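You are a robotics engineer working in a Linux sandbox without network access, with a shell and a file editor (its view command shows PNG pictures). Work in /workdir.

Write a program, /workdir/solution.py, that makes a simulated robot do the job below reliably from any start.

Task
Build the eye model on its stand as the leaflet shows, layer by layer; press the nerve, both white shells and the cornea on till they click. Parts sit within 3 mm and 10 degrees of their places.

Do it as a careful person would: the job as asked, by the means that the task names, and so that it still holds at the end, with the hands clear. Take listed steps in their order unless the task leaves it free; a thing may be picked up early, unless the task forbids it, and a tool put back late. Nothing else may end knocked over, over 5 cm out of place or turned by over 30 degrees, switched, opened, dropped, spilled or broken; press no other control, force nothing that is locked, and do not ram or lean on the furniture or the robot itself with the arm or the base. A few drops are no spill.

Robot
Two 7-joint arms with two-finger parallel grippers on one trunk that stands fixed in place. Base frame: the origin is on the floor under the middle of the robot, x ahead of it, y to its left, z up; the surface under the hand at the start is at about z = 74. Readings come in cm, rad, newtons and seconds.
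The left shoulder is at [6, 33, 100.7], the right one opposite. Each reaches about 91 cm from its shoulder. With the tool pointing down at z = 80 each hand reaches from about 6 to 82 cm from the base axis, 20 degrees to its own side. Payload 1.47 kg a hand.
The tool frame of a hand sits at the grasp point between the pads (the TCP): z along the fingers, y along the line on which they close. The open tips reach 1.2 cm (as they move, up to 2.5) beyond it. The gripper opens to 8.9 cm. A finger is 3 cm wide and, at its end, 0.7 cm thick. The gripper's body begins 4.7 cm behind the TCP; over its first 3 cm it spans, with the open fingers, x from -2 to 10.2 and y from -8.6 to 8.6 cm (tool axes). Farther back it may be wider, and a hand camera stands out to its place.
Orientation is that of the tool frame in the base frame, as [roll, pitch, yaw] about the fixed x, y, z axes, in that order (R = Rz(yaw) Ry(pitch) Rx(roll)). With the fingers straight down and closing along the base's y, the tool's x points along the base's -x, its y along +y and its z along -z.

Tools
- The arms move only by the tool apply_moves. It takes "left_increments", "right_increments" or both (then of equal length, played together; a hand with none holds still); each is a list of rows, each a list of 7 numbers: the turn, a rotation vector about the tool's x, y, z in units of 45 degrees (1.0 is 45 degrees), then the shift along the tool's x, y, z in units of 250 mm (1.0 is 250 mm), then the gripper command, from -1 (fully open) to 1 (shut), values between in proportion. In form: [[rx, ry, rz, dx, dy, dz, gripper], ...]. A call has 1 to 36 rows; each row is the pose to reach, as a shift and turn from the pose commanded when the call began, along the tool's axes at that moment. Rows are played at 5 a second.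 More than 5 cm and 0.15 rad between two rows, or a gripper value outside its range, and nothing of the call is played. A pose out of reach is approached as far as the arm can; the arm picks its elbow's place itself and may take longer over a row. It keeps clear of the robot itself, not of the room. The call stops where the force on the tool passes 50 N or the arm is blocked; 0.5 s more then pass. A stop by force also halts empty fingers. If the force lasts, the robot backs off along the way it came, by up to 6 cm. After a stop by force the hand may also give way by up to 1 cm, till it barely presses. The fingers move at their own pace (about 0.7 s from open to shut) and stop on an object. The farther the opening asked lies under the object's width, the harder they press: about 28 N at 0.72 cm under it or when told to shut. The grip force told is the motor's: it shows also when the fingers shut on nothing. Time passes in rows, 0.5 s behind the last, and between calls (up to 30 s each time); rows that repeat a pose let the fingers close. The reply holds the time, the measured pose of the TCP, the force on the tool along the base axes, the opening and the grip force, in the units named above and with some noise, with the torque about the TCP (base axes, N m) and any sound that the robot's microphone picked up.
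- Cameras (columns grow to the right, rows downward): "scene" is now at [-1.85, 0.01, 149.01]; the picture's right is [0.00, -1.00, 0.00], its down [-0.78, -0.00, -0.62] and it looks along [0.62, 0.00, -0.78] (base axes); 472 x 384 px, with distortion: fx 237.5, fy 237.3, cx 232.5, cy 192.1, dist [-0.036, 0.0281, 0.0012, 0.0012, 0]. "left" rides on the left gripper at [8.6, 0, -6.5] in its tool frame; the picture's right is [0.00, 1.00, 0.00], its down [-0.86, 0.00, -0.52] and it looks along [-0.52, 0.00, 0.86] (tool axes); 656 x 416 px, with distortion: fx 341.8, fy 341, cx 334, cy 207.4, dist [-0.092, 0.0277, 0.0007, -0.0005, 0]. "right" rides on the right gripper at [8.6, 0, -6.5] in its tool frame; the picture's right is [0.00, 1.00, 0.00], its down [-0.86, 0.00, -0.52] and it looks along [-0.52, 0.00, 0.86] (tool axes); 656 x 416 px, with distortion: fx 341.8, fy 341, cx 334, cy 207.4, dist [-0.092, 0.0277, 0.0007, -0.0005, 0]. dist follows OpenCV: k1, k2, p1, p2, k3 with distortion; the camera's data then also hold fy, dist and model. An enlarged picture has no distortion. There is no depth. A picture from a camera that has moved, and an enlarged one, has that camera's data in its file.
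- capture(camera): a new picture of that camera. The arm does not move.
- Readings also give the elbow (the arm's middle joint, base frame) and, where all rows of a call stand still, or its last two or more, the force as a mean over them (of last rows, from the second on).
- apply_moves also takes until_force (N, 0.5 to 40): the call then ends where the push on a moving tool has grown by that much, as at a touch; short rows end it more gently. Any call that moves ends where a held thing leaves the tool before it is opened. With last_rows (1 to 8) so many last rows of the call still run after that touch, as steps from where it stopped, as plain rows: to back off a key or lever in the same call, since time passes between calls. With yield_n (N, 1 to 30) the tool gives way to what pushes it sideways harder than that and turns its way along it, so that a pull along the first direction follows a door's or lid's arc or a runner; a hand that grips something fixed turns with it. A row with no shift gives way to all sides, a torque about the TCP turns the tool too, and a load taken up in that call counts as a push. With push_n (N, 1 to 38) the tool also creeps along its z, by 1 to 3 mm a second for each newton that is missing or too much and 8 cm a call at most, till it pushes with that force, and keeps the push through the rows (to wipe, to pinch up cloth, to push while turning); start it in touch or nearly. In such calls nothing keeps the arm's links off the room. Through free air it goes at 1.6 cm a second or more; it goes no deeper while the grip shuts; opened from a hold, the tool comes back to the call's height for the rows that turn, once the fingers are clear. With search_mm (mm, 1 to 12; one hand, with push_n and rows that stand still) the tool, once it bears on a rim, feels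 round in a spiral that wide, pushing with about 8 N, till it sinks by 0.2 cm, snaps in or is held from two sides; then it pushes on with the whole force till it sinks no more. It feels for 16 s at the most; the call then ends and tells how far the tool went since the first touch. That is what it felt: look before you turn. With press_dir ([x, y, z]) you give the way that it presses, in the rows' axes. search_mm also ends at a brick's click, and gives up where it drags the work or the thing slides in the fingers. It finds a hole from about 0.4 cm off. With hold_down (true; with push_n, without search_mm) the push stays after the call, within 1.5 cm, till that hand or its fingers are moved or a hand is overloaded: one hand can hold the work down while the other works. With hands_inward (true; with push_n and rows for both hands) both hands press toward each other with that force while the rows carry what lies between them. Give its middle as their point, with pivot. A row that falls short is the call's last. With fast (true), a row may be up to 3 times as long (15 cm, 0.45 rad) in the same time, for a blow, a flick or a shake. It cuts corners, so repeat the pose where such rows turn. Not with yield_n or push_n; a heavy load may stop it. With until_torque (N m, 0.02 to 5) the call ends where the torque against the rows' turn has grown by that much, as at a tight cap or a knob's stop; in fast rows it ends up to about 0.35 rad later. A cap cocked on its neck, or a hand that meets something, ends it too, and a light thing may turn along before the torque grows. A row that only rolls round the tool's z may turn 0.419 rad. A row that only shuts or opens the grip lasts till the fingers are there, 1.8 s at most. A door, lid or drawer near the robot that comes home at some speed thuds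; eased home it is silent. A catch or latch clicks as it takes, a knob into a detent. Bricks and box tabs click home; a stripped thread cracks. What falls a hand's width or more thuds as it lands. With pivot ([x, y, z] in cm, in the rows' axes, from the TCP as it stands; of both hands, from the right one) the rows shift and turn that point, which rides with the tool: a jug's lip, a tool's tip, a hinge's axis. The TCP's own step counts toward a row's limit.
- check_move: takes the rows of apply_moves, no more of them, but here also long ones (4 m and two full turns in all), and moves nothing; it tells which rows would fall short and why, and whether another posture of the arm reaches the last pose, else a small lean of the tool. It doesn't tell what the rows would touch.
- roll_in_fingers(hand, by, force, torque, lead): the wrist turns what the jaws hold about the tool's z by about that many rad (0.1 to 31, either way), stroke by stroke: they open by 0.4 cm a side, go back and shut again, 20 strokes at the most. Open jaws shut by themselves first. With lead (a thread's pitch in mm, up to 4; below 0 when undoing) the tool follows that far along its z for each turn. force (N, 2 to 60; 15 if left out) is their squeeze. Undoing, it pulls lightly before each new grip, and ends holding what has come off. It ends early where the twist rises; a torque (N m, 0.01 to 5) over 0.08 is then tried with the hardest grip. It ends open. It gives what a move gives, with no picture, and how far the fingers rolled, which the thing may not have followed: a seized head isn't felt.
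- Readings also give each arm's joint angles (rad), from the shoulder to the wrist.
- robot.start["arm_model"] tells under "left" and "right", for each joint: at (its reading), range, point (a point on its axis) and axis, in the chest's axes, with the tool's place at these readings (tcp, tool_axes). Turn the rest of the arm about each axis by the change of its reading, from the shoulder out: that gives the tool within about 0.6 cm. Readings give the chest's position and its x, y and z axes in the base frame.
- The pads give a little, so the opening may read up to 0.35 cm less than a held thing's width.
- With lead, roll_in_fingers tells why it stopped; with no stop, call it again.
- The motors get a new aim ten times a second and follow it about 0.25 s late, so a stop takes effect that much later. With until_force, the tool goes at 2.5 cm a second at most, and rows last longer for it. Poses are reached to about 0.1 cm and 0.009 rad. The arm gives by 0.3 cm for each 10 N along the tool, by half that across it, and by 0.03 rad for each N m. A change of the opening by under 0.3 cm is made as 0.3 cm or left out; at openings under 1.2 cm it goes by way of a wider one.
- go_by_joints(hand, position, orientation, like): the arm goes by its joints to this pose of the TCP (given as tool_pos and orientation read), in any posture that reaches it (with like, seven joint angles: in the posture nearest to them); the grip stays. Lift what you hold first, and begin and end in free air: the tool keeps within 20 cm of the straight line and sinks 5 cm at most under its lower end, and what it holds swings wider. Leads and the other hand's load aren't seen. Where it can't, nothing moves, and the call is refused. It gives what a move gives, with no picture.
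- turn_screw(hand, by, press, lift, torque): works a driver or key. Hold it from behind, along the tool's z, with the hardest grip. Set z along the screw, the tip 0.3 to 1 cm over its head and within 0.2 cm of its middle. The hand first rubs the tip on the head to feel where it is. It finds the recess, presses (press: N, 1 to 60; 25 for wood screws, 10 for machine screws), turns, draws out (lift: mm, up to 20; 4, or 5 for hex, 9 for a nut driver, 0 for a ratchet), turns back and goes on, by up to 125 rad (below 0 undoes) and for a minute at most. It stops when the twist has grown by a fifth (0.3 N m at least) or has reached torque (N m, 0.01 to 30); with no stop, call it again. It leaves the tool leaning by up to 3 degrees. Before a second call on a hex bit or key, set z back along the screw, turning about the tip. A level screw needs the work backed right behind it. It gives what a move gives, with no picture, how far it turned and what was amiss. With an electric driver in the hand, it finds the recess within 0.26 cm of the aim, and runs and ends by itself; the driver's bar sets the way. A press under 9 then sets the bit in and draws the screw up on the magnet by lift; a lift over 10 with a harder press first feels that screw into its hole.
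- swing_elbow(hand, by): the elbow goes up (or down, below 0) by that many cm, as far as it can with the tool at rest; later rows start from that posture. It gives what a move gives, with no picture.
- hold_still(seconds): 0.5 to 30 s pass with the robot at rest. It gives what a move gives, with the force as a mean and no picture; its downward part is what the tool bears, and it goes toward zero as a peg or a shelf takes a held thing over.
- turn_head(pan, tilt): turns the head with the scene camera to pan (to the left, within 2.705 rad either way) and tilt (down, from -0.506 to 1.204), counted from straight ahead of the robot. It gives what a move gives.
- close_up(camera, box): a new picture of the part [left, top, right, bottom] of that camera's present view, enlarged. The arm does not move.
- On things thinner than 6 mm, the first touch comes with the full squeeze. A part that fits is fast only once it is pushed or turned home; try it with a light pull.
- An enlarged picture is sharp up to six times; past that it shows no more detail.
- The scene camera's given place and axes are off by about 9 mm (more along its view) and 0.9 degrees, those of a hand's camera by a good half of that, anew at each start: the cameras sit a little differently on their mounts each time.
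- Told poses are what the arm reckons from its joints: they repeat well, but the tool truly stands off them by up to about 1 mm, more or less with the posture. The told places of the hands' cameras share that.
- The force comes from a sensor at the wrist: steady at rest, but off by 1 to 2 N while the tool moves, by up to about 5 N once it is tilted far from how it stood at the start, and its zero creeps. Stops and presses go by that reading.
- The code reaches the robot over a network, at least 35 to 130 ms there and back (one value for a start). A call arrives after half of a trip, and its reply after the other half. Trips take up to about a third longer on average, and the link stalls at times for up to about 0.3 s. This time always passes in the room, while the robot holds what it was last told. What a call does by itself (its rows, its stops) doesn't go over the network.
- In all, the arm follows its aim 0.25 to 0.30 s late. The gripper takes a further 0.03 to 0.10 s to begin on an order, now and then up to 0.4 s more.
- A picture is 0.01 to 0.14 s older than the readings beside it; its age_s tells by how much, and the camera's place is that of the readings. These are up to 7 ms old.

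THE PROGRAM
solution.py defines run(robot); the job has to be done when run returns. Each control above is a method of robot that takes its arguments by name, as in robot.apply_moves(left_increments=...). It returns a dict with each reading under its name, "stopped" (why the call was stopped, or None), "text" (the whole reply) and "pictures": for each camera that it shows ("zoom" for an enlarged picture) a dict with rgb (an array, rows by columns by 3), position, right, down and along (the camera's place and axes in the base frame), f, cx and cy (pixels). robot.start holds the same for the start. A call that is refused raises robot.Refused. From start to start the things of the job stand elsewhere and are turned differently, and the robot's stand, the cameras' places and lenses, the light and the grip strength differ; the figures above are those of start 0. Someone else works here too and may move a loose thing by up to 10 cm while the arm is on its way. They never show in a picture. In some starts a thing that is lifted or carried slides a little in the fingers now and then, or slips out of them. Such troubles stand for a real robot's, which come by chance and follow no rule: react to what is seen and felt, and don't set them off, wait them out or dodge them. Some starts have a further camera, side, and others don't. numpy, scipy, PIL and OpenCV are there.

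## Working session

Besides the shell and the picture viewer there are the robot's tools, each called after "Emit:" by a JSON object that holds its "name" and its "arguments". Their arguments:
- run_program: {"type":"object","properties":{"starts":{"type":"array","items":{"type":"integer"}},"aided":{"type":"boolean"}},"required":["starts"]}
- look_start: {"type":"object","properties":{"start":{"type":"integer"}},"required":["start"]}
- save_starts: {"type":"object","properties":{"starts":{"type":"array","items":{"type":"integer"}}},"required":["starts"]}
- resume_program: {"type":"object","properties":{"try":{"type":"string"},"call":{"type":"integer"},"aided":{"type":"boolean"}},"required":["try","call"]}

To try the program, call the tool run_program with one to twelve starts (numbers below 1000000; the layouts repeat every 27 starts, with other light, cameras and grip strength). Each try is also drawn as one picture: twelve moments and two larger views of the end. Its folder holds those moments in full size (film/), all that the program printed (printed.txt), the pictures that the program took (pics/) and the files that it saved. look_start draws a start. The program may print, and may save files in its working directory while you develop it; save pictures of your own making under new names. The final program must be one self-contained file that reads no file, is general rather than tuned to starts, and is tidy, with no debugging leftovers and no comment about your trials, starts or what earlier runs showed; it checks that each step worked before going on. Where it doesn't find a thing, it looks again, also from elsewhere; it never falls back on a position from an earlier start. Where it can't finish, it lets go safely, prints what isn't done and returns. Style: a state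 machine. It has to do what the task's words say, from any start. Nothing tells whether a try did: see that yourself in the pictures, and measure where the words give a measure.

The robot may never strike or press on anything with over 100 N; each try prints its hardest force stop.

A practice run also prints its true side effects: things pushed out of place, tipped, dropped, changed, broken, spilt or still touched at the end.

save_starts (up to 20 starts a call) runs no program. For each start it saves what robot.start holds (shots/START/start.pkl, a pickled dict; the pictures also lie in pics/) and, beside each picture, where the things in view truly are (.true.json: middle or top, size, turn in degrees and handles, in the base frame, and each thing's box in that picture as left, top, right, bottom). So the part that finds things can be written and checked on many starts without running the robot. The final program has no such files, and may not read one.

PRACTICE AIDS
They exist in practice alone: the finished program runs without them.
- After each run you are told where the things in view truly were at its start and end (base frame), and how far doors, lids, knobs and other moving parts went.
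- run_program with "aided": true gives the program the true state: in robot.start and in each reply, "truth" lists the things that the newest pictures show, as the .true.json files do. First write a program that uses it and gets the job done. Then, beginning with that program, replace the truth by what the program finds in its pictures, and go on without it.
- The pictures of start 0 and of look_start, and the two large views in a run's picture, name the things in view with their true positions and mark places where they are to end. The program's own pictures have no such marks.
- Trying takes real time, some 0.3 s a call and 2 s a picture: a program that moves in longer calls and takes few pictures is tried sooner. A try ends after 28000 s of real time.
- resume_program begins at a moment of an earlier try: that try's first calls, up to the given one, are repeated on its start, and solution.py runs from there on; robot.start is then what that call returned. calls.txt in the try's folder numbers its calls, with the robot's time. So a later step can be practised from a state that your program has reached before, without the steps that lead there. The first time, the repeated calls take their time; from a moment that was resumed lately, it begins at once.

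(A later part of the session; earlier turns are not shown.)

```bash
cd /workdir && ls && wc -l src/*.py && cat build.sh
```

```text
M6.pkl
M8.pkl
__pycache__
ba.py
ba2.py
ba3.pkl
ba3.py
build.sh
col.py
dev.py
dev0.py
ed.py
exp
final.py
fing.py
fing2.py
flow.sh
gs.py
kin.py
m9.pkl
mkresume.py
mont.py
mounts5.pkl
pics
pics.py
poses5.pkl
runs
seq.py
shots
showlog.py
solution.py
src
src_ctx3
src_ctx5a
src_ctx6a
src_ctx6b
src_ctx6c
src_ctx7a
start0
sumlog.py
t1.py
t10.py
t11.py
t12.py
t13.py
t14.py
t15.py
t16.py
t17.py
t18.py
t19.py
t2.py
t20.py
t21.py
t22.py
t23.py
t24.py
t25.py
t26.py
t27.py
t28.py
t29.py
t3.py
t30.py
t31.py
t32.py
t4.py
t5.py
t6.py
t7.py
t8.py
t9.py
tr.py
v
wide.py
   99 src/10_geometry.py
  187 src/20_shapes.py
  103 src/30_view.py
  239 src/32_fit.py
  158 src/34_survey.py
  156 src/36_scene.py
  223 src/40_hand.py
  281 src/50_plan.py
  450 src/60_job.py
 1896 total
#!/bin/bash
# build.sh [extra files]: concatenates the sources (or the given list) into solution.py
cd /workdir; cat "$@" > solution.py; python -m py_compile solution.py && wc -l solution.py
```

```bash
cd /workdir && cat src/60_job.py
```

```text
# ---------------------------------------------------------------- the job

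PATIENCE = 8  # how often a state may be entered for one part
FIRMEST = 47.5  # newtons
# Where the left camera surveys the table from (x, y, z, lean); the last ones only when something is missing.
VANTAGES = ((44, 27, 108, -15), (50, 10, 106, -5), (36, 4, 106, -20), (40, 44, 108, -10))


class Job:
    """The state machine. Each state is a method that does one step and returns the next state."""

    def __init__(self, robot):
        self.link, self.scene = Link(robot), Scene()
        self.hands = [Hand(self.link, side) for side in HANDS]
        self.hand = self.hands[0]
        self.views, self.goal, self.obstacle, self.presses, self.misses = [], None, None, 0, 0
        self.visits, self.turns = collections.Counter(), collections.Counter()

    def run(self):
        state = self.begin
        while state and self.visits[self.scene.done, state.__name__] < PATIENCE:
            self.visits[self.scene.done, state.__name__] += 1
            log('>', state.__name__, self.hand.side)  #dev
            try:
                state = state()
            except Slipped:
                state = self.recover
            except (Stuck, self.link.robot.Refused) as e:
                log('STUCK', repr(e)[:200], self.hand.stopped)  #dev
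                state = self.regroup
        self.finish()

    @property
    def part(self):
        return self.obstacle or PARTS[self.scene.done]

    @property
    def other_hand(self):
        return self.hands[self.hand is self.hands[0]]

    def tries(self, state):
        return self.visits[self.scene.done, state.__name__]

    def best_hand(self):
        """The cost and the hand to take the part with: the nearer, unless the other has it much easier or this one keeps failing."""
        scene, centre = self.scene, self.scene.loose[self.part.name].centre

        def effort(hand):
            return grasp_cost(scene, hand, self.part) + 10 * max(self.turns[scene.done, hand] - 1, 0), hand

        near, far = sorted(self.hands, key=lambda hand: norm(hand.shoulder - centre))
        margin = 3 + 0.6 * (norm(far.shoulder - centre) - norm(near.shoulder - centre))
        first = effort(near)
        second = effort(far) if first[0] > margin else first
        return second if second[0] < first[0] - margin else first

    # ---- moving

    def travel(self, goal, opening=None, hand=None):
        """Takes the hand to the goal by a free way; tells whether there was one."""
        hand = hand or self.hand
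        if not hand.held:
            hand.asked = min(WIDEST if opening is None else opening, WIDEST)
        for way in itertools.islice(routes(self.scene, hand, goal), 2):
            if hand.reaches(*way):
                arrived = hand.go(*way)
                if hand.stopped:
                    raise Stuck
                return arrived or hand.go(goal)
            log('no reach', goal.at, len(way), hand.joints)  #dev
        return False

    def park(self, hand, tidy=False):
        """Takes the hand out of the way. There its arm is set straight again if the elbow has wandered."""
        goal = Pose((38, 45 * hand.sign, 100), tool_axes(50 * hand.sign))
        if not hand.is_at(goal) and not self.travel(goal, hand=hand):
            hand.go(raised(hand, hand.pose, max(self.scene.table + 24 - hand.pose.at[2], 0)))
            tidy = True
        if tidy or abs(hand.joints[2]) > 0.45 or abs(hand.joints[4]) > 1:
            hand.go_by_joints(goal)

    def use(self, hand):
        if hand is not self.hand or abs(hand.joints[2]) > 0.8:
            self.park(self.hand)
        self.hand = hand

    def let_go(self):
        hand = self.hand
        self.scene.loose[self.part.name], hand.held = hand.pose @ hand.held, None
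        hand.set_fingers(self.part.width + 0.65)
        hand.withdraw(raised(hand, hand.pose, 4.0))

    def put_down(self):
        hand = self.hand
        for cost, pose in itertools.islice(put_downs(self.scene, hand, self.part), 12):
            if hand.reaches(pose) and self.travel(raised(hand, pose, 2.0)):
                hand.go(pose, step=0.25, until_force=4)
                log('put down', cost, (hand.pose @ hand.held).centre, (hand.pose @ hand.held).axis, 'drop', (hand.pose @ hand.held).lowest() - self.scene.table, hand.pose.at - pose.at, pose.axes[:, 2], hand.joints)  #dev
                return self.let_go()
        raise Stuck

    # ---- measuring

    def look_at(self, *bodies):
        """Enlarged pictures from two sides of the first body; a list of them for each body."""
        rounds = []
        for _ in range(2):
            eyes = [views[0].eye for views in rounds]
            poses = lookouts(self.scene, self.hand, bodies[0], eyes)
            if any(self.travel(pose) for _, pose in itertools.islice(poses, 4)):
                rounds.append([self.hand.zoom(body, 1.8) for body in bodies])
        if not rounds:
            raise Stuck
        return [list(views) for views in zip(*rounds)]

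    def overview(self, hand):
        """Wide pictures of the hand's side of the table."""
        views, again = [], self.tries(self.survey)
        for x, y, z, lean in VANTAGES[:2 if again < 3 else 4]:
            axes = tool_axes(10 * again * hand.sign, lean)
            if self.travel(Pose(vec(x, y * hand.sign, z) - axes @ CAMERA.at, axes), hand=hand):
                views.append(hand.look())
        self.park(hand)
        if views and hand.camera.white is None:
            calibrate_roughly(hand.camera, views)
            hand.camera.white = table_colour(views, self.scene.table)
        return views

    def calibrate(self, hand, wide_views):
        """Finds the camera's mount from its pictures of the fingers and the stand, and so the table's height."""
        self.use(hand)
        stand = self.scene.on_stand("stand")
        views, = self.look_at(stand)
        stand = search(stand, views, 1.5, 0)
        if stand.support > 0.5:
            views += [view for view in wide_views if share_in_view(stand, view) > 0.9 and fit(stand, [view]).support > 0.5]
            stand = calibrate(hand.camera, [*wide_views, hand.look()], Body("stand", stand.centre), views)
            self.scene.foot = stand.at_height(0)
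            self.scene.table, hand.camera.calibrated = self.scene.foot[2], True
        log('calibrated', hand.camera.mount.at, len(views), error(stand))  #dev

    def measure_held(self):
        """Finds how the part lies in the fingers. It counts as having slid only if the picture clearly says so.
        Its distance from the camera shows poorly, so that is changed only as far as a slide shows sideways too."""
        hand, others = self.hand, self.scene.others()
        view = hand.zoom(hand.pose @ hand.held, 1.0)
        guess = hand.pose @ hand.held
        still = fit(guess, [view], others, FINE[3:], (0.1, 3))
        found = search(guess, [view], 0.8, 30, others)
        if max(found.support, still.support) < 0.5:
            found = search(guess, [view], 1.2, 100, others)
        if found.support < max(still.support + 0.15, 0.55):
            found = still if still.support > 0.7 else guess
        ray, shift = unit(guess.centre - view.eye), found.centre - guess.centre
        along = shift @ ray
        trusted = max(1.5 * norm(shift - along * ray), abs(along) - 0.45)
        hand.held = hand.pose.inverse() @ Body(found.name, found.centre - ray * (along - np.clip(along, -trusted, trusted)), found.axis)
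        log('held', hand.held.centre, hand.held.axis, 'along', along, found.support, still.support, hand.opening)  #dev

    def measure_seat(self):
        """The part in its seat, centred on its guide as the camera shows that now."""
        scene, hand = self.scene, self.hand
        guide = scene.guide(self.part)
        view = hand.zoom(guide, 0.8)
        found = search(guide, [view], 0.4, 0, [*scene.others(guide.name), hand.pose @ hand.held])
        ray = found.centre - view.eye
        shift = view.eye + ray * (guide.centre - view.eye)[2] / ray[2] - guide.centre
        log('guide', guide.name, shift, found.centre - guide.centre, found.support)  #dev
        sound = found.support > 0.55 and norm(shift) < 0.3
        return Body(self.part.name, scene.seat(self.part).centre + shift * sound)

    def aim(self, seat):
        """Corrects the goal for how the part lies in the fingers now."""
        held = self.hand.held
        axes = swing(self.goal.axes @ held.axis, UP) @ self.goal.axes
        self.goal = Pose(seat.centre - axes @ held.centre, axes)

    # ---- states: finding

    def begin(self):
        for hand in self.hands:
            hand.go_by_joints(Pose((40, 30 * hand.sign, 103), tool_axes(25 * hand.sign)))
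        return self.survey

    def survey(self):
        """Looks over the whole table and finds everything anew."""
        scene = self.scene
        overviews = {hand: self.overview(hand) for hand in (self.hand, self.other_hand)}
        views = [view for own in overviews.values() for view in own]
        if not views or not scene.find_model(views):
            return self.survey
        scene.boards = find_boards(views, scene.table, scene.foot)
        scene.chart(views)
        for hand, own in overviews.items():
            if own and not hand.camera.calibrated:
                self.calibrate(hand, own)
        if not all(hand.camera.calibrated for hand in self.hands):
            return self.survey
        scene.find_parts(views, [part.name for part in PARTS[scene.done:] if not (self.hand.held and part is self.part)])
        scene.chart(views)
        log('boards', *[vec(*pose.at, heading(pose.axes[:, 0])) for pose, _ in scene.boards])  #dev
        return self.carry if self.hand.held else self.review

    def review(self):
        """After trouble, a part that lies loose on top of the model has to pass again."""
        scene, self.obstacle = self.scene, None
        body = scene.loose.get(self.part.name)
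        if body is None or scene.is_on_model(body) or PARTS[scene.done - 1].clicks:
            return self.choose
        scene.done -= 1
        return self.verify

    def choose(self):
        """Turns to the next part, or first to a neighbour that leaves the fingers no room beside it."""
        scene, self.obstacle = self.scene, None
        if scene.done == len(PARTS):
            return None
        if self.part.name not in scene.loose:
            return self.survey
        cost, hand = self.best_hand()
        self.obstacle = blocker(scene, hand, self.part, cost)
        self.use(self.best_hand()[1] if self.obstacle else hand)
        self.turns[scene.done, self.hand] += 1
        log('chosen', self.part.name, cost)  #dev
        return self.inspect

    def inspect(self):
        """Measures the part from close by."""
        scene, guess = self.scene, self.scene.loose[self.part.name]
        self.views, = self.look_at(guess)
        body = search(Body(guess.name, guess.centre) if guess.name in REVERSIBLE else guess, self.views, 1.5, 180, scene.others(guess.name))
        body = right_way_up(body, self.views, scene.others(body.name))
        log('inspect', body.name, body.axis, body.support, scene.credit(body, self.views), error(body))  #dev
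        mistaken = body.name == "back shell" and search(Body("front shell", body.centre), self.views, 1.5, 180).merit > body.merit
        if mistaken or body.support < 0.5 or scene.credit(body, self.views) < 0.25:
            scene.doubts.append(guess)
            return self.survey
        scene.loose[body.name] = body
        return self.verify if norm(body.centre - scene.seat(self.part).centre) < 0.5 else self.pick

    # ---- states: taking

    def pick(self):
        """Takes the part, after a last look that it still lies there. From the model it is drawn with a light pull."""
        part, scene, hand = self.part, self.scene, self.hand
        body = scene.loose[part.name]
        for cost, pose, opening in itertools.islice(grasps(scene, hand, part, body), 12):
            hover = raised(hand, pose, 3.5)
            if hand.reaches(hover, pose) and self.travel(hover, opening + 1):
                break
        else:
            scene.doubts.append(body)
            raise Stuck
        log('grasp', cost, (pose.inverse() @ body).centre, (pose.inverse() @ body).axis, pose.axes[:, 2], hand.winding(pose)[0], opening, hand.joints)  #dev
        view, others = hand.zoom(body, 0.8), scene.others(body.name)
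        still = fit(body, [view], others, slack=(0.15, 3))
        log('still', still.centre - body.centre, still.support)  #dev
        if still.support < 0.6 * body.support or norm(np.cross(still.centre - body.centre, unit(body.centre - view.eye))) > 0.3:
            return self.inspect
        now = fit(body, [*self.views, view], others, slack=(0.3, 5))
        pose, hand.asked = pose.shifted(now.centre - body.centre), opening
        hand.go(raised(hand, pose, 1.5))
        rest = hand.force
        hand.go(pose.shifted(-UP * 0.15 * min(self.misses, 2)), step=0.3, until_force=6)
        hand.set_fingers(part.width - 1.0)
        log('shut', hand.pose.at - pose.at, hand.opening, hand._read('finger_force'), hand.force - rest)  #dev
        if abs(hand.opening - part.width + 0.1) > 0.5:
            self.misses += 1
            hand.set_fingers(opening)
            hand.withdraw(hover)
            return self.inspect
        hand.held = hand.pose.inverse() @ now
        del scene.loose[part.name]
        if scene.is_on_model(body) and hand.meets_a_hold(rest):
            self.link.clicked = part.clicks
            self.let_go()
            return self.verify
        hand.go(raised(hand, pose, 2.5), step=1.5)
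        return self.carry

    def carry(self):
        """Brings the part over the model, if it is held well enough for that."""
        part, scene, hand = self.part, self.scene, self.hand
        self.measure_held()
        for cost, self.goal in itertools.islice(placements(scene, hand, part, hand.held), 0 if self.obstacle else 8):
            affordable = cost < RELAY_COST + 5 * self.tries(self.carry)
            if affordable and hand.reaches(self.goal) and self.travel(viewpoint(scene, hand, part, self.goal)):
                log('place', cost, release_height(scene, part, self.goal), self.goal.axes[:, 2], hand.winding(self.goal)[0], hand.pose.at - self.goal.at, hand.joints)  #dev
                return self.align
        return self.relay

    def relay(self):
        """Puts the part on the table, turned so that it can be taken better."""
        self.put_down()
        return self.choose

    # ---- states: placing

    def align(self):
        """Centres the part over its seat, measuring both the model and the part in the fingers."""
        part, scene, hand = self.part, self.scene, self.hand
        self.measure_held()
        if not scene.track_model([hand.zoom(scene.model(), 0.5)], [hand.pose @ hand.held]):
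            return self.relocate
        seat = self.measure_seat()
        self.aim(seat)
        if norm(level(hand.pose.at - self.goal.at)) > 1:
            hand.go(raised(hand, self.goal, 3.5))
            self.measure_held()
            self.aim(seat)
        hand.go(self.goal.shifted(UP * (1.7 + release_height(scene, part, self.goal))), step=1.0, until_force=8)
        self.measure_held()
        self.aim(seat)
        height = release_height(scene, part, self.goal)
        self.goal = self.goal.shifted(UP * height)
        if height > part.drop + 0.3 * self.tries(self.align) or not hand.go(self.goal.shifted(UP * 1.3), step=1.0):
            log('replan', height)  #dev
            hand.go(raised(hand, hand.pose, 3.0))
            return self.carry
        return self.lower

    def relocate(self):
        """Looks round for a model that isn't where it was. If it stays unseen, the part is put down before a new survey."""
        scene, hand, views = self.scene, self.hand, []
        start, back = hand.pose, -unit(level(hand.pose.axes[:, 0]))
        for aside in (7, -5):
            pose = raised(hand, start.shifted(back * aside), 4.0)
            if hand.reaches(pose) and self.travel(pose):
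                views.append(hand.look())
        if views and self.tries(self.relocate) < 3 and scene.find_model(views):
            return self.carry
        scene.shun(scene.model(), 10)
        self.put_down()
        return self.survey

    def lower(self):
        """Lowers the part into its seat. One that clicks is steered home by its chamfers, or feels for its hole."""
        part, hand = self.part, self.hand
        rest, self.link.clicked, self.presses = hand.force, False, 0
        aimed = (self.goal @ hand.held).centre[2]

        def too_high():
            return (hand.pose @ hand.held).centre[2] - aimed

        if hand.go(self.goal.shifted(UP * 0.6), step=0.2, until_force=5):
            hand.go(self.goal, step=0.15, until_force=5)
        log('lowered', hand.pose.at - self.goal.at, hand.force - rest, bool(hand.stopped))  #dev
        if too_high() > 0.3:
            self.measure_held()
        if part.clicks or too_high() > 0.25:
            hand.bear_down(12 if part.clicks else 4, rest, too_high() + 0.25)
        if too_high() > 0.45:
            hand.feel_for_hole()
            log('felt', hand.pose.at - self.goal.at, hand.force - rest)  #dev
            hand.bear_down(0, rest, 0)
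        if too_high() > 0.45 and self.tries(self.lower) < 3:
            hand.withdraw(raised(hand, self.goal, 3.5))
            return self.carry
        log('seated', hand.pose.at - self.goal.at, too_high(), self.link.clicked)  #dev
        state = self.press if part.clicks and not self.link.clicked and too_high() < 0.45 else self.verify
        self.let_go()
        return state

    def verify(self):
        """Looks at how the part sits. It is then passed, pressed or taken off again."""
        part, scene = self.part, self.scene
        self.views, model_views = self.look_at(scene.seat(part), scene.model())
        if not scene.track_model(model_views, [scene.seat(part)]):
            return self.survey
        seat, others = scene.seat(part), scene.others(part.name)
        body = scene.loose[part.name] = search(seat, self.views, 0.8, 30, others)
        credit = scene.credit(body, self.views)
        log('verify', body.name, body.centre - seat.centre, body.tilt(), body.support, credit, error(body))  #dev
        if self.link.clicked and part.clicks and norm(body.centre - seat.centre) < 0.8:
            return self.accept
        if credit < 0.55:
            askew = search(seat, self.views, 2.0, 180, others)
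            if scene.credit(askew, self.views) > credit + 0.12:
                body = scene.loose[part.name] = askew
            log('askew', askew.centre - seat.centre, askew.tilt(), scene.credit(askew, self.views))  #dev
        if scene.credit(body, self.views) < 0.3:
            return self.survey
        misfit = max(norm(body.centre - seat.centre) / 0.3, body.tilt() / 10)
        if not part.clicks and misfit < (1.1 if self.presses else 0.8):
            return self.accept
        return self.press if misfit < 3 and self.presses < 2 else self.pick

    def press(self):
        """Presses a part on till it clicks, or settles one that only lies in place with a light push."""
        part, scene = self.part, self.scene
        self.use(min(self.hands, key=lambda hand: next(pressings(scene, hand, part), (np.inf,))[0] + 6 * (hand is not self.hand)))
        hand, floor = self.hand, scene.seat(part).at_height(part.press_at)[2]
        clear = max(scene.seat(part).at_height(part.shape.height)[2] - floor, 0) + 3.0
        for _, pose in itertools.islice(pressings(scene, hand, part), 6):
            if self.travel(raised(hand, pose, clear), part.press_opening):
                break
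        else:
            raise Stuck
        foot = scene.foot
        if not scene.track_model([hand.zoom(scene.model(), 0.5)], [scene.seat(part)]):
            return self.verify
        pose = pose.shifted(scene.foot - foot)
        hand.go(pose.shifted(UP * 1.3), step=1.5)
        rest, self.presses = hand.force, self.presses + 1
        hand.go(pose.shifted(-UP * 0.2), step=0.2, until_force=3)
        log('touch', hand.pose.at - pose.at, pose.axes[:, 2])  #dev
        too_high = hand.pose.at[2] - pose.at[2]
        hand.bear_down(FIRMEST if part.clicks and too_high < 0.6 else 6, rest, too_high + 0.6)
        log('pressed', hand.pose.at - pose.at, self.link.clicked)  #dev
        hand.withdraw(raised(hand, pose, clear))
        return self.verify

    def accept(self):
        del self.scene.loose[self.part.name]
        self.scene.done += 1
        self.link.clicked, self.presses, self.misses = False, 0, 0
        return self.choose

    # ---- states: trouble

    def recover(self):
        """After a slip the part is looked for on the model if it fell over that, else all over the table."""
        hand = self.hand
        lost, hand.held = hand.pose @ hand.held, None
        log('SLIPPED', lost.centre, hand.opening)  #dev
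        hand.withdraw(raised(hand, hand.pose, 3.0))
        return self.verify if self.scene.is_on_model(lost) and not self.obstacle else self.survey

    def regroup(self):
        """Lifts the hand clear, sets its arm straight and looks anew."""
        self.turns[self.scene.done, self.hand] += 2
        self.hand.withdraw(raised(self.hand, self.hand.pose, 3.0))
        self.park(self.hand, tidy=True)
        return self.survey

    def finish(self):
        """Puts down what is still held, clears the hands and tells what isn't done."""
        faults = [f"the {part.name} isn't in place" for part in PARTS[self.scene.done:]]
        for self.hand in (self.hand, self.other_hand):
            try:
                if self.hand.held:
                    self.put_down()
                self.park(self.hand)
            except (Slipped, Stuck, self.link.robot.Refused):
                faults.append(f"the {self.hand.side} hand couldn't be cleared")
        print("Not done: " + "; ".join(faults) + "." if faults else "The eye model is built.")


def run(robot):
    Job(robot).run()
```

```bash
cd /workdir && cat src/10_geometry.py src/20_shapes.py src/30_view.py
```

```text
import collections
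import copy
import functools
import heapq
import itertools

import cv2
import numpy as np
from scipy.spatial.transform import Rotation

# ---------------------------------------------------------------- geometry (cm, base frame)

X, Y, UP = np.eye(3)
HANDS = ("left", "right")


def vec(*values):
    return np.array(values, float)


def norm(v):
    return float(np.linalg.norm(v))


def unit(v):
    return v / np.maximum(np.linalg.norm(v, axis=-1, keepdims=True), 1e-12)


def rotation(rotvec):
    return cv2.Rodrigues(np.asarray(rotvec, float))[0]


def rotvec(matrix):
    return Rotation.from_matrix(matrix).as_rotvec()


def turn(axis, degrees):
    return rotation(unit(axis) * np.radians(degrees))


def angle(a, b):
    return float(np.degrees(np.arccos(np.clip(unit(a) @ unit(b), -1, 1))))


def square_to(v, axis):
    """The unit vector along what is left of v across the axis."""
    rest = v - axis * (v @ axis)
    if norm(rest) < 1e-6:
        rest = np.cross(axis, X if abs(axis[0]) < 0.9 else Y)
    return unit(rest)


def swing(a, b):
    """The least rotation that takes direction a to direction b."""
    return turn(np.cross(a, square_to(b, a)), angle(a, b))


def frame_on(axis, towards=X):
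    """Axes (as columns) with z along the axis and x on the given side."""
    x = square_to(towards, axis)
    return np.column_stack([x, np.cross(axis, x), axis])


def level(v):
    return vec(v[0], v[1], 0)


def heading(v):
    return float(np.degrees(np.arctan2(v[1], v[0])))


def grid(*ranges):
    return np.stack(np.meshgrid(*ranges, indexing="ij"), -1)


class Pose:
    """A frame: its origin and its axes as columns. With @ it places points, frames and bodies."""

    def __init__(self, at=(0, 0, 0), axes=np.eye(3)):
        self.at, self.axes = np.array(at, float), np.array(axes, float)

    def __matmul__(self, other):
        if isinstance(other, np.ndarray):
            return self.at + other @ self.axes.T
        return other.placed(self)

    def placed(self, frame):
        return Pose(frame @ self.at, frame.axes @ self.axes)

    def inverse(self):
        return Pose(-self.at @ self.axes, self.axes.T)

    def shifted(self, by):
        return Pose(self.at + by, self.axes)

    def turned(self, rotate, about):
        return Pose(about + rotate @ (self.at - about), rotate @ self.axes)


# ---------------------------------------------------------------- shapes of the kit

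ARC, SOFT = "arc", "soft"


class Shape:
    """A body of revolution. Its section is a run of (radius, height) corners, along the bottom
    outward, then up and back in. ARC joins two corners by a sphere about the axis; a corner
    after SOFT shows no edge."""

    CELL = 0.02

    def __init__(self, *section):
        self.rims, self.cones, self.spheres, outline = [], [], [], []
        arc = soft = False
        for item in section:
            if item in (ARC, SOFT):
                arc, soft = arc or item == ARC, soft or item == SOFT
                continue
            r, z = item
            if outline:
                r0, z0 = outline[-1]
                if arc:
                    middle = (r * r + z * z - r0 * r0 - z0 * z0) / (2 * (z - z0))
                    radius = np.hypot(r, z - middle)
                    if z > z0:
                        self.spheres.append((radius, middle, z0, z))
                    steps = np.linspace(np.arctan2(z0 - middle, r0), np.arctan2(z - middle, r), 16)
                    outline += [(radius * np.cos(a), middle + radius * np.sin(a)) for a in steps[1:-1]]
                elif z > z0:
                    self.cones.append((r0, z0, r, z))
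            if r > 0 and not soft:
                self.rims.append((r, z))
            outline.append((r, z))
            arc = soft = False
        self._measure([np.array(outline)])

    def _measure(self, outlines):
        """Finds the sizes, and the signed distance from the surface (negative inside) over radius and height."""
        corners = np.vstack(outlines)
        self.radius, self.height = corners.max(0)
        widest = corners[corners[:, 0] > self.radius - 0.03, 1]
        self.waist = (widest.min() + widest.max()) / 2
        self.outline = corners - (0, self.height / 2)
        self.reach = float(np.hypot(*self.outline.T).max())
        self.spacing = 0.1 + self.radius / 50
        size = int((self.reach + 0.5) / self.CELL)
        mask = np.zeros((2 * size + 1, 2 * size + 1), np.uint8)
        for outline, side in itertools.product(outlines, (1, -1)):
            polygon = (outline - (0, self.height / 2)) * (side, 1) / self.CELL + size
            cv2.fillPoly(mask, [np.round(polygon * 16).astype(np.int32)], 1, shift=4)
        outside = cv2.distanceTransform(1 - mask, cv2.DIST_L2, 5)
        self.depth = (outside - cv2.distanceTransform(mask, cv2.DIST_L2, 5))[:, size:] * self.CELL

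    def distance(self, r, z):
        """Signed distance of points given by radius and by height over the middle."""
        size = self.depth.shape[1] - 1
        edge = size * self.CELL
        r_in, z_in = np.minimum(r, edge), np.clip(z, -edge, edge)
        near = self.depth[(z_in / self.CELL + size + 0.5).astype(int), (r_in / self.CELL + 0.5).astype(int)]
        return np.where((r > edge) | (np.abs(z) > edge), np.maximum(near, np.hypot(r, z) - self.reach), near)

    def edges(self, eye, spacing):
        """Points and tangents of the rims and outlines, in own axes, for an eye at (x, 0, z)."""
        points, tangents, low = [], [], vec(0, 0, self.height / 2)
        eye = eye + low

        def circle(centre, radius, u, v):
            a = np.linspace(0, 2 * np.pi, max(8, int(2 * np.pi * radius / spacing)), endpoint=False)[:, None]
            return centre + radius * (np.cos(a) * u + np.sin(a) * v), np.cos(a) * v - np.sin(a) * u

        for r, z in self.rims:
            p, t = circle(UP * z, r, X, Y)
            points.append(p)
            tangents.append(t)
        for radius, middle, z0, z1 in self.spheres:
            sight = eye - UP * middle
            sine = min(radius / norm(sight), 0.99)
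            p, t = circle(UP * middle + unit(sight) * radius * sine, radius * np.sqrt(1 - sine ** 2),
                          Y, np.cross(unit(sight), Y))
            keep = (p[:, 2] > z0) & (p[:, 2] < z1)
            points.append(p[keep])
            tangents.append(t[keep])
        for r0, z0, r1, z1 in self.cones:
            cosine = (r0 + (r1 - r0) * (eye[2] - z0) / (z1 - z0)) / max(eye[0], 1e-6)
            count = int(np.hypot(r1 - r0, z1 - z0) / spacing)
            if abs(cosine) < 1 and count:
                for side in (-1, 1):
                    out = vec(cosine, side * np.sqrt(1 - cosine ** 2), 0)
                    a, b = out * r0 + UP * z0, out * r1 + UP * z1
                    points.append(a + (b - a) * (np.arange(count)[:, None] + 0.5) / count)
                    tangents.append(np.tile(unit(b - a), (count, 1)))
        return np.vstack(points) - low, np.vstack(tangents)


class Stack(Shape):
    """Shapes on one axis, each given by its name and the height of its bottom. Glass hides, but shows no edges."""

    def __init__(self, layers):
        shown = [(SHAPES[name], z) for name, z in layers if name not in GLASS]
        self.rims = [(r, z0 + z) for shape, z in shown for r, z0 in shape.rims]
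        self.cones = [(r0, z0 + z, r1, z1 + z) for shape, z in shown for r0, z0, r1, z1 in shape.cones]
        self.spheres = [(r, middle + z, z0 + z, z1 + z) for shape, z in shown for r, middle, z0, z1 in shape.spheres]
        self._measure([SHAPES[name].outline + (0, SHAPES[name].height / 2 + z) for name, z in layers])


SHAPES = {
    "stand": Shape((0, 0), (5.55, 0), (5.55, 0.97), SOFT, (5.3, 1.2), SOFT, (1.31, 1.2), (1.3, 2.4), (0.63, 2.4),
                   SOFT, (0.53, 2.27), SOFT, (0.53, 1.2), (0, 1.2)),
    "nerve": Shape((0, 0), (0.41, 0), SOFT, (0.5, 0.09), (0.5, 1.1), (0.775, 1.09), SOFT, (0.79, 1.12), SOFT, (0.79, 3.95),
                   (0.74, 4.01), SOFT, (0.4, 4.03),
                   SOFT, (0.4, 4.53), (0.33, 4.61), (0, 4.61)),
    "back shell": Shape((0, 0), (0.42, 0), (0.95, 0), (0.95, 0.61), ARC, (2.95, 3.4), (2.655, 3.4), ARC, SOFT, (1.1, 1.05),
                        (0, 1.05)),
    "choroid": Shape((0, 0), (1.11, 0), ARC, SOFT, (2.595, 2.35), (2.6, 2.665), (2.378, 2.715), SOFT, (2.37, 2.35),
                     ARC, SOFT, (1.1, 0.3), (0, 0.3)),
    "retina": Shape((0, 0), (1.03, 0), ARC, SOFT, (2.295, 2.05), (2.295, 2.665), (2.056, 2.725), SOFT, (2.06, 2.05),
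                    ARC, SOFT, (1.0, 0.3), (0, 0.3)),
    "vitreous": Shape((0, 0), SOFT, (0.9, 0), ARC, (1.7, 2.75), SOFT, (1.1, 2.75), ARC, (0, 2.5)),
    "lens": Shape((0, 0), ARC, (1.055, 0.26), (1.055, 0.66), ARC, (0, 0.93)),
    "ring": Shape((1.1, 0), (1.73, 0), (1.73, 0.9), (1.49, 0.9), (1.46, 0.65), (1.1, 0.65)),
    "iris": Shape((0.51, 0), (1.378, 0), (1.378, 0.4), (0.51, 0.4)),
    "front shell": Shape((2.655, 0), (2.955, 0), ARC, (1.345, 2.63), (1.35, 2.3), ARC, SOFT, (2.655, 0)),
    "cornea": Shape((0, 0), (1.28, 0), SOFT, (1.31, 0.3), (1.457, 0.3), (1.457, 0.7), ARC, (0, 1.36)),
}
GLASS = {"vitreous": 0.4, "cornea": -0.17}  # how far over its middle the middle of its outline lies
REVERSIBLE = ("lens", "iris")


class Body:
    """A shape somewhere: the middle of its height and the direction of its top."""

    def __init__(self, name, centre, axis=UP):
        self.name, self.shape = name, SHAPES[name]
        self.centre, self.axis = np.array(centre, float), unit(np.array(axis, float))
        self.support = self.merit = 0.0

    def placed(self, frame):
        return Body(self.name, frame @ self.centre, frame.axes @ self.axis)

    def at_height(self, z):
        """The point of the axis that lies z over the body's bottom."""
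        return self.centre + self.axis * (z - self.shape.height / 2)

    def tilt(self):
        return angle(self.axis, UP)

    def lowest(self):
        r, z = self.shape.outline.T
        return self.centre[2] + float(np.min(z * self.axis[2] - r * np.hypot(*self.axis[:2])))

    def surface(self):
        """Some points all over the body."""
        r, z = self.shape.outline.T
        spins = np.exp(2j * np.pi * np.arange(12) / 12)[:, None] * r
        return self.centre + np.dstack([spins.real, spins.imag, z + 0 * spins.real]).reshape(-1, 3) @ frame_on(self.axis).T

    def distance(self, points):
        offset = points - self.centre
        z = offset @ self.axis
        return self.shape.distance(np.sqrt(np.maximum((offset ** 2).sum(-1) - z * z, 0)), z)

    def hides(self, points, eye, margin=0.0):
        """Which of the points the body covers for that eye."""
        rays = unit(eye - points)
        nearest = ((self.centre - points) * rays).sum(1, keepdims=True)
        steps = nearest + np.arange(-self.shape.reach, self.shape.reach, 0.1)
        gap = self.distance(points[:, None] + steps[..., None] * rays[:, None])
        return ((gap < margin - 0.03) & (steps > 0.05)).any(1)

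    def edges(self, eye, spacing):
        """Points and tangents of the edges that the eye sees, and which of them outline tinted glass.
        Edges that lie behind each other count once. The cornea's inner ones are lost in reflections."""
        axes = frame_on(self.axis, eye - self.centre)
        points, tangents = self.shape.edges((eye - self.centre) @ axes, spacing)
        points, tangents = self.centre + points @ axes.T, tangents @ axes.T
        across = unit(np.cross(tangents, points - eye))
        outward = np.sign(((points - self.centre) * across).sum(1, keepdims=True))
        outline = ((across * outward) @ (points - eye).T).max(1) < 0.02
        seen = np.abs((tangents * unit(points - eye)).sum(1)) < 0.9
        seen &= outline if self.name == "cornea" else ~self.hides(points, eye)
        cells = unit(points - eye) @ frame_on(unit(self.centre - eye))[:, :2] * norm(self.centre - eye) / (0.6 * spacing)
        seen = np.flatnonzero(seen)
        seen = seen[np.unique(np.round(cells[seen]) @ (1, 1j), return_index=True)[1]]
        return points[seen], (tangents * outward)[seen], (outline & (self.name in GLASS))[seen]


# ---------------------------------------------------------------- pictures

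CAMERA = Pose((8.6, 0, -6.5), np.column_stack([Y, unit(vec(-0.8564, 0, -0.5163)), unit(vec(-0.5163, 0, 0.8564))]))
WIDEST = 8.88
PAD = 1.5  # half of a finger's width
GLASS_TINT = vec(-5.0, 3.5, 1.5)  # weights on log red, green and blue


def tip_depth(opening):
    """How far the fingertips reach beyond the TCP; they swing on an arc."""
    return np.sqrt(30.25 - (opening / 2 - 0.9) ** 2) - 3.0


def finger_thickness(behind_tip):
    return np.interp(behind_tip, (0, 1.0, 2.2, 3.8, 6.0), (0.7, 0.75, 1.35, 1.5, 3.5))


class Camera:
    """Where a hand's camera sits in the frame of the fingers, and what it shows for the bare table."""

    def __init__(self):
        self.mount = CAMERA
        self.white = None
        self.calibrated = False


class View:
    """A picture, with the pose and the opening of the hand that took it, and what it holds in the way."""

    def __init__(self, picture, camera, opening, held=None):
        u, _, vt = np.linalg.svd(np.column_stack([picture["right"], picture["down"], picture["along"]]))
        self.tool = Pose(picture["position"], u @ vt) @ CAMERA.inverse()
        self.camera, self.opening, self.held, self.maps = camera, opening, held, {}
        self.focal = vec(picture["f"], picture.get("fy", picture["f"]))
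        self.middle = vec(picture["cx"], picture["cy"])
        self.lens = picture.get("dist")
        self.image = cv2.GaussianBlur(picture["rgb"].astype(np.float32), (0, 0), 0.7) + 14
        self.size = vec(*self.image.shape[1::-1])

    @property
    def eye(self):
        return self.tool @ self.camera.mount.at

    def pixel_at(self, point):
        """The width of a pixel, in cm, at that point."""
        return norm(point - self.eye) / self.focal[0]

    def project(self, points):
        seen = (self.tool @ self.camera.mount).inverse() @ points
        flat = np.clip(seen[..., :2] / np.maximum(seen[..., 2:], 0.1), -3, 3)
        if self.lens is not None:
            k1, k2, p1, p2 = self.lens[:4]
            r2, xy = (flat ** 2).sum(-1, keepdims=True), flat[..., :1] * flat[..., 1:]
            skew = 2 * xy * (p1, p2) + (r2 + 2 * flat ** 2) * (p2, p1)
            flat = flat * (1 + k1 * r2 + k2 * r2 ** 2) + skew
        return flat * self.focal + self.middle

    def sample(self, points):
        """The colours at a two-dimensional array of points."""
        pixels = self.project(points).astype(np.float32)
        return cv2.remap(self.image, pixels, None, cv2.INTER_LINEAR, borderMode=cv2.BORDER_REPLICATE)

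    def frames(self, points):
        pixels = self.project(points)
        return ((pixels > 2) & (pixels < self.size - 3)).all(-1)

    def shows(self, points, margin=0.1):
        """Which points are in the picture and not behind a finger."""
        eye = self.camera.mount.at
        rays = self.tool.inverse() @ points - eye
        clear = self.frames(points)
        if self.held:
            clear &= np.linalg.norm(np.cross(unit(rays), self.held.centre - eye), axis=-1) > self.held.shape.reach
        for x in np.linspace(-PAD - margin, PAD + margin, 7):
            part = (x - eye[0]) / np.minimum(rays[..., 0], -1e-6)
            out = np.abs(eye[1] + part * rays[..., 1]) - self.opening / 2
            behind = tip_depth(self.opening) - eye[2] - part * rays[..., 2]
            clear &= ~((part < 1) & (behind > -margin) & (out > -margin) & (out < finger_thickness(behind) + margin))
        return clear

    def find_edges(self, points, tangents, tinted, reach):
        """For each point of a model: the direction across its edge, how far off the picture has it, and how clearly."""
        across = unit(np.cross(tangents, points - self.eye))
        pixel = self.pixel_at(points.mean(0))
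        reach = max(reach, 3 * pixel)
        steps = np.linspace(-reach, reach, 2 * int(min(reach / pixel, 16)) + 5)
        line = points[:, None] + steps[:, None] * across[:, None]
        side = tangents[:, None] * max(0.03, pixel)
        profile = sum(self.sample(line + k * side) for k in (-1, 0, 1))
        profile /= profile.mean(1, keepdims=True)
        rise = np.linalg.norm(profile[:, :-2] - profile[:, 2:], axis=2)
        if np.any(tinted):
            tint = cv2.GaussianBlur(np.log(profile) @ GLASS_TINT, (5, 1), 0.8)
            rise[tinted] = np.maximum(tint[:, :-2] - tint[:, 2:], 0)[tinted]
        peaks = (rise[:, 1:-1] >= rise[:, 2:]) & (rise[:, 1:-1] > rise[:, :-2])
        merit = peaks * rise[:, 1:-1] * np.exp(-2 * (steps[2:-2] / reach) ** 2)
        best, each = merit.argmax(1), np.arange(len(points))
        before, top, after = (rise[each, best + k] for k in range(3))
        between = np.clip(0.5 * (before - after) / np.minimum(before - 2 * top + after, -1e-9), -1, 1)
        clearness = (merit.max(1) > 0) * top ** 2 / (top ** 2 + 0.07 ** 2)
        return across, steps[best + 2] + between * (steps[1] - steps[0]), clearness
```

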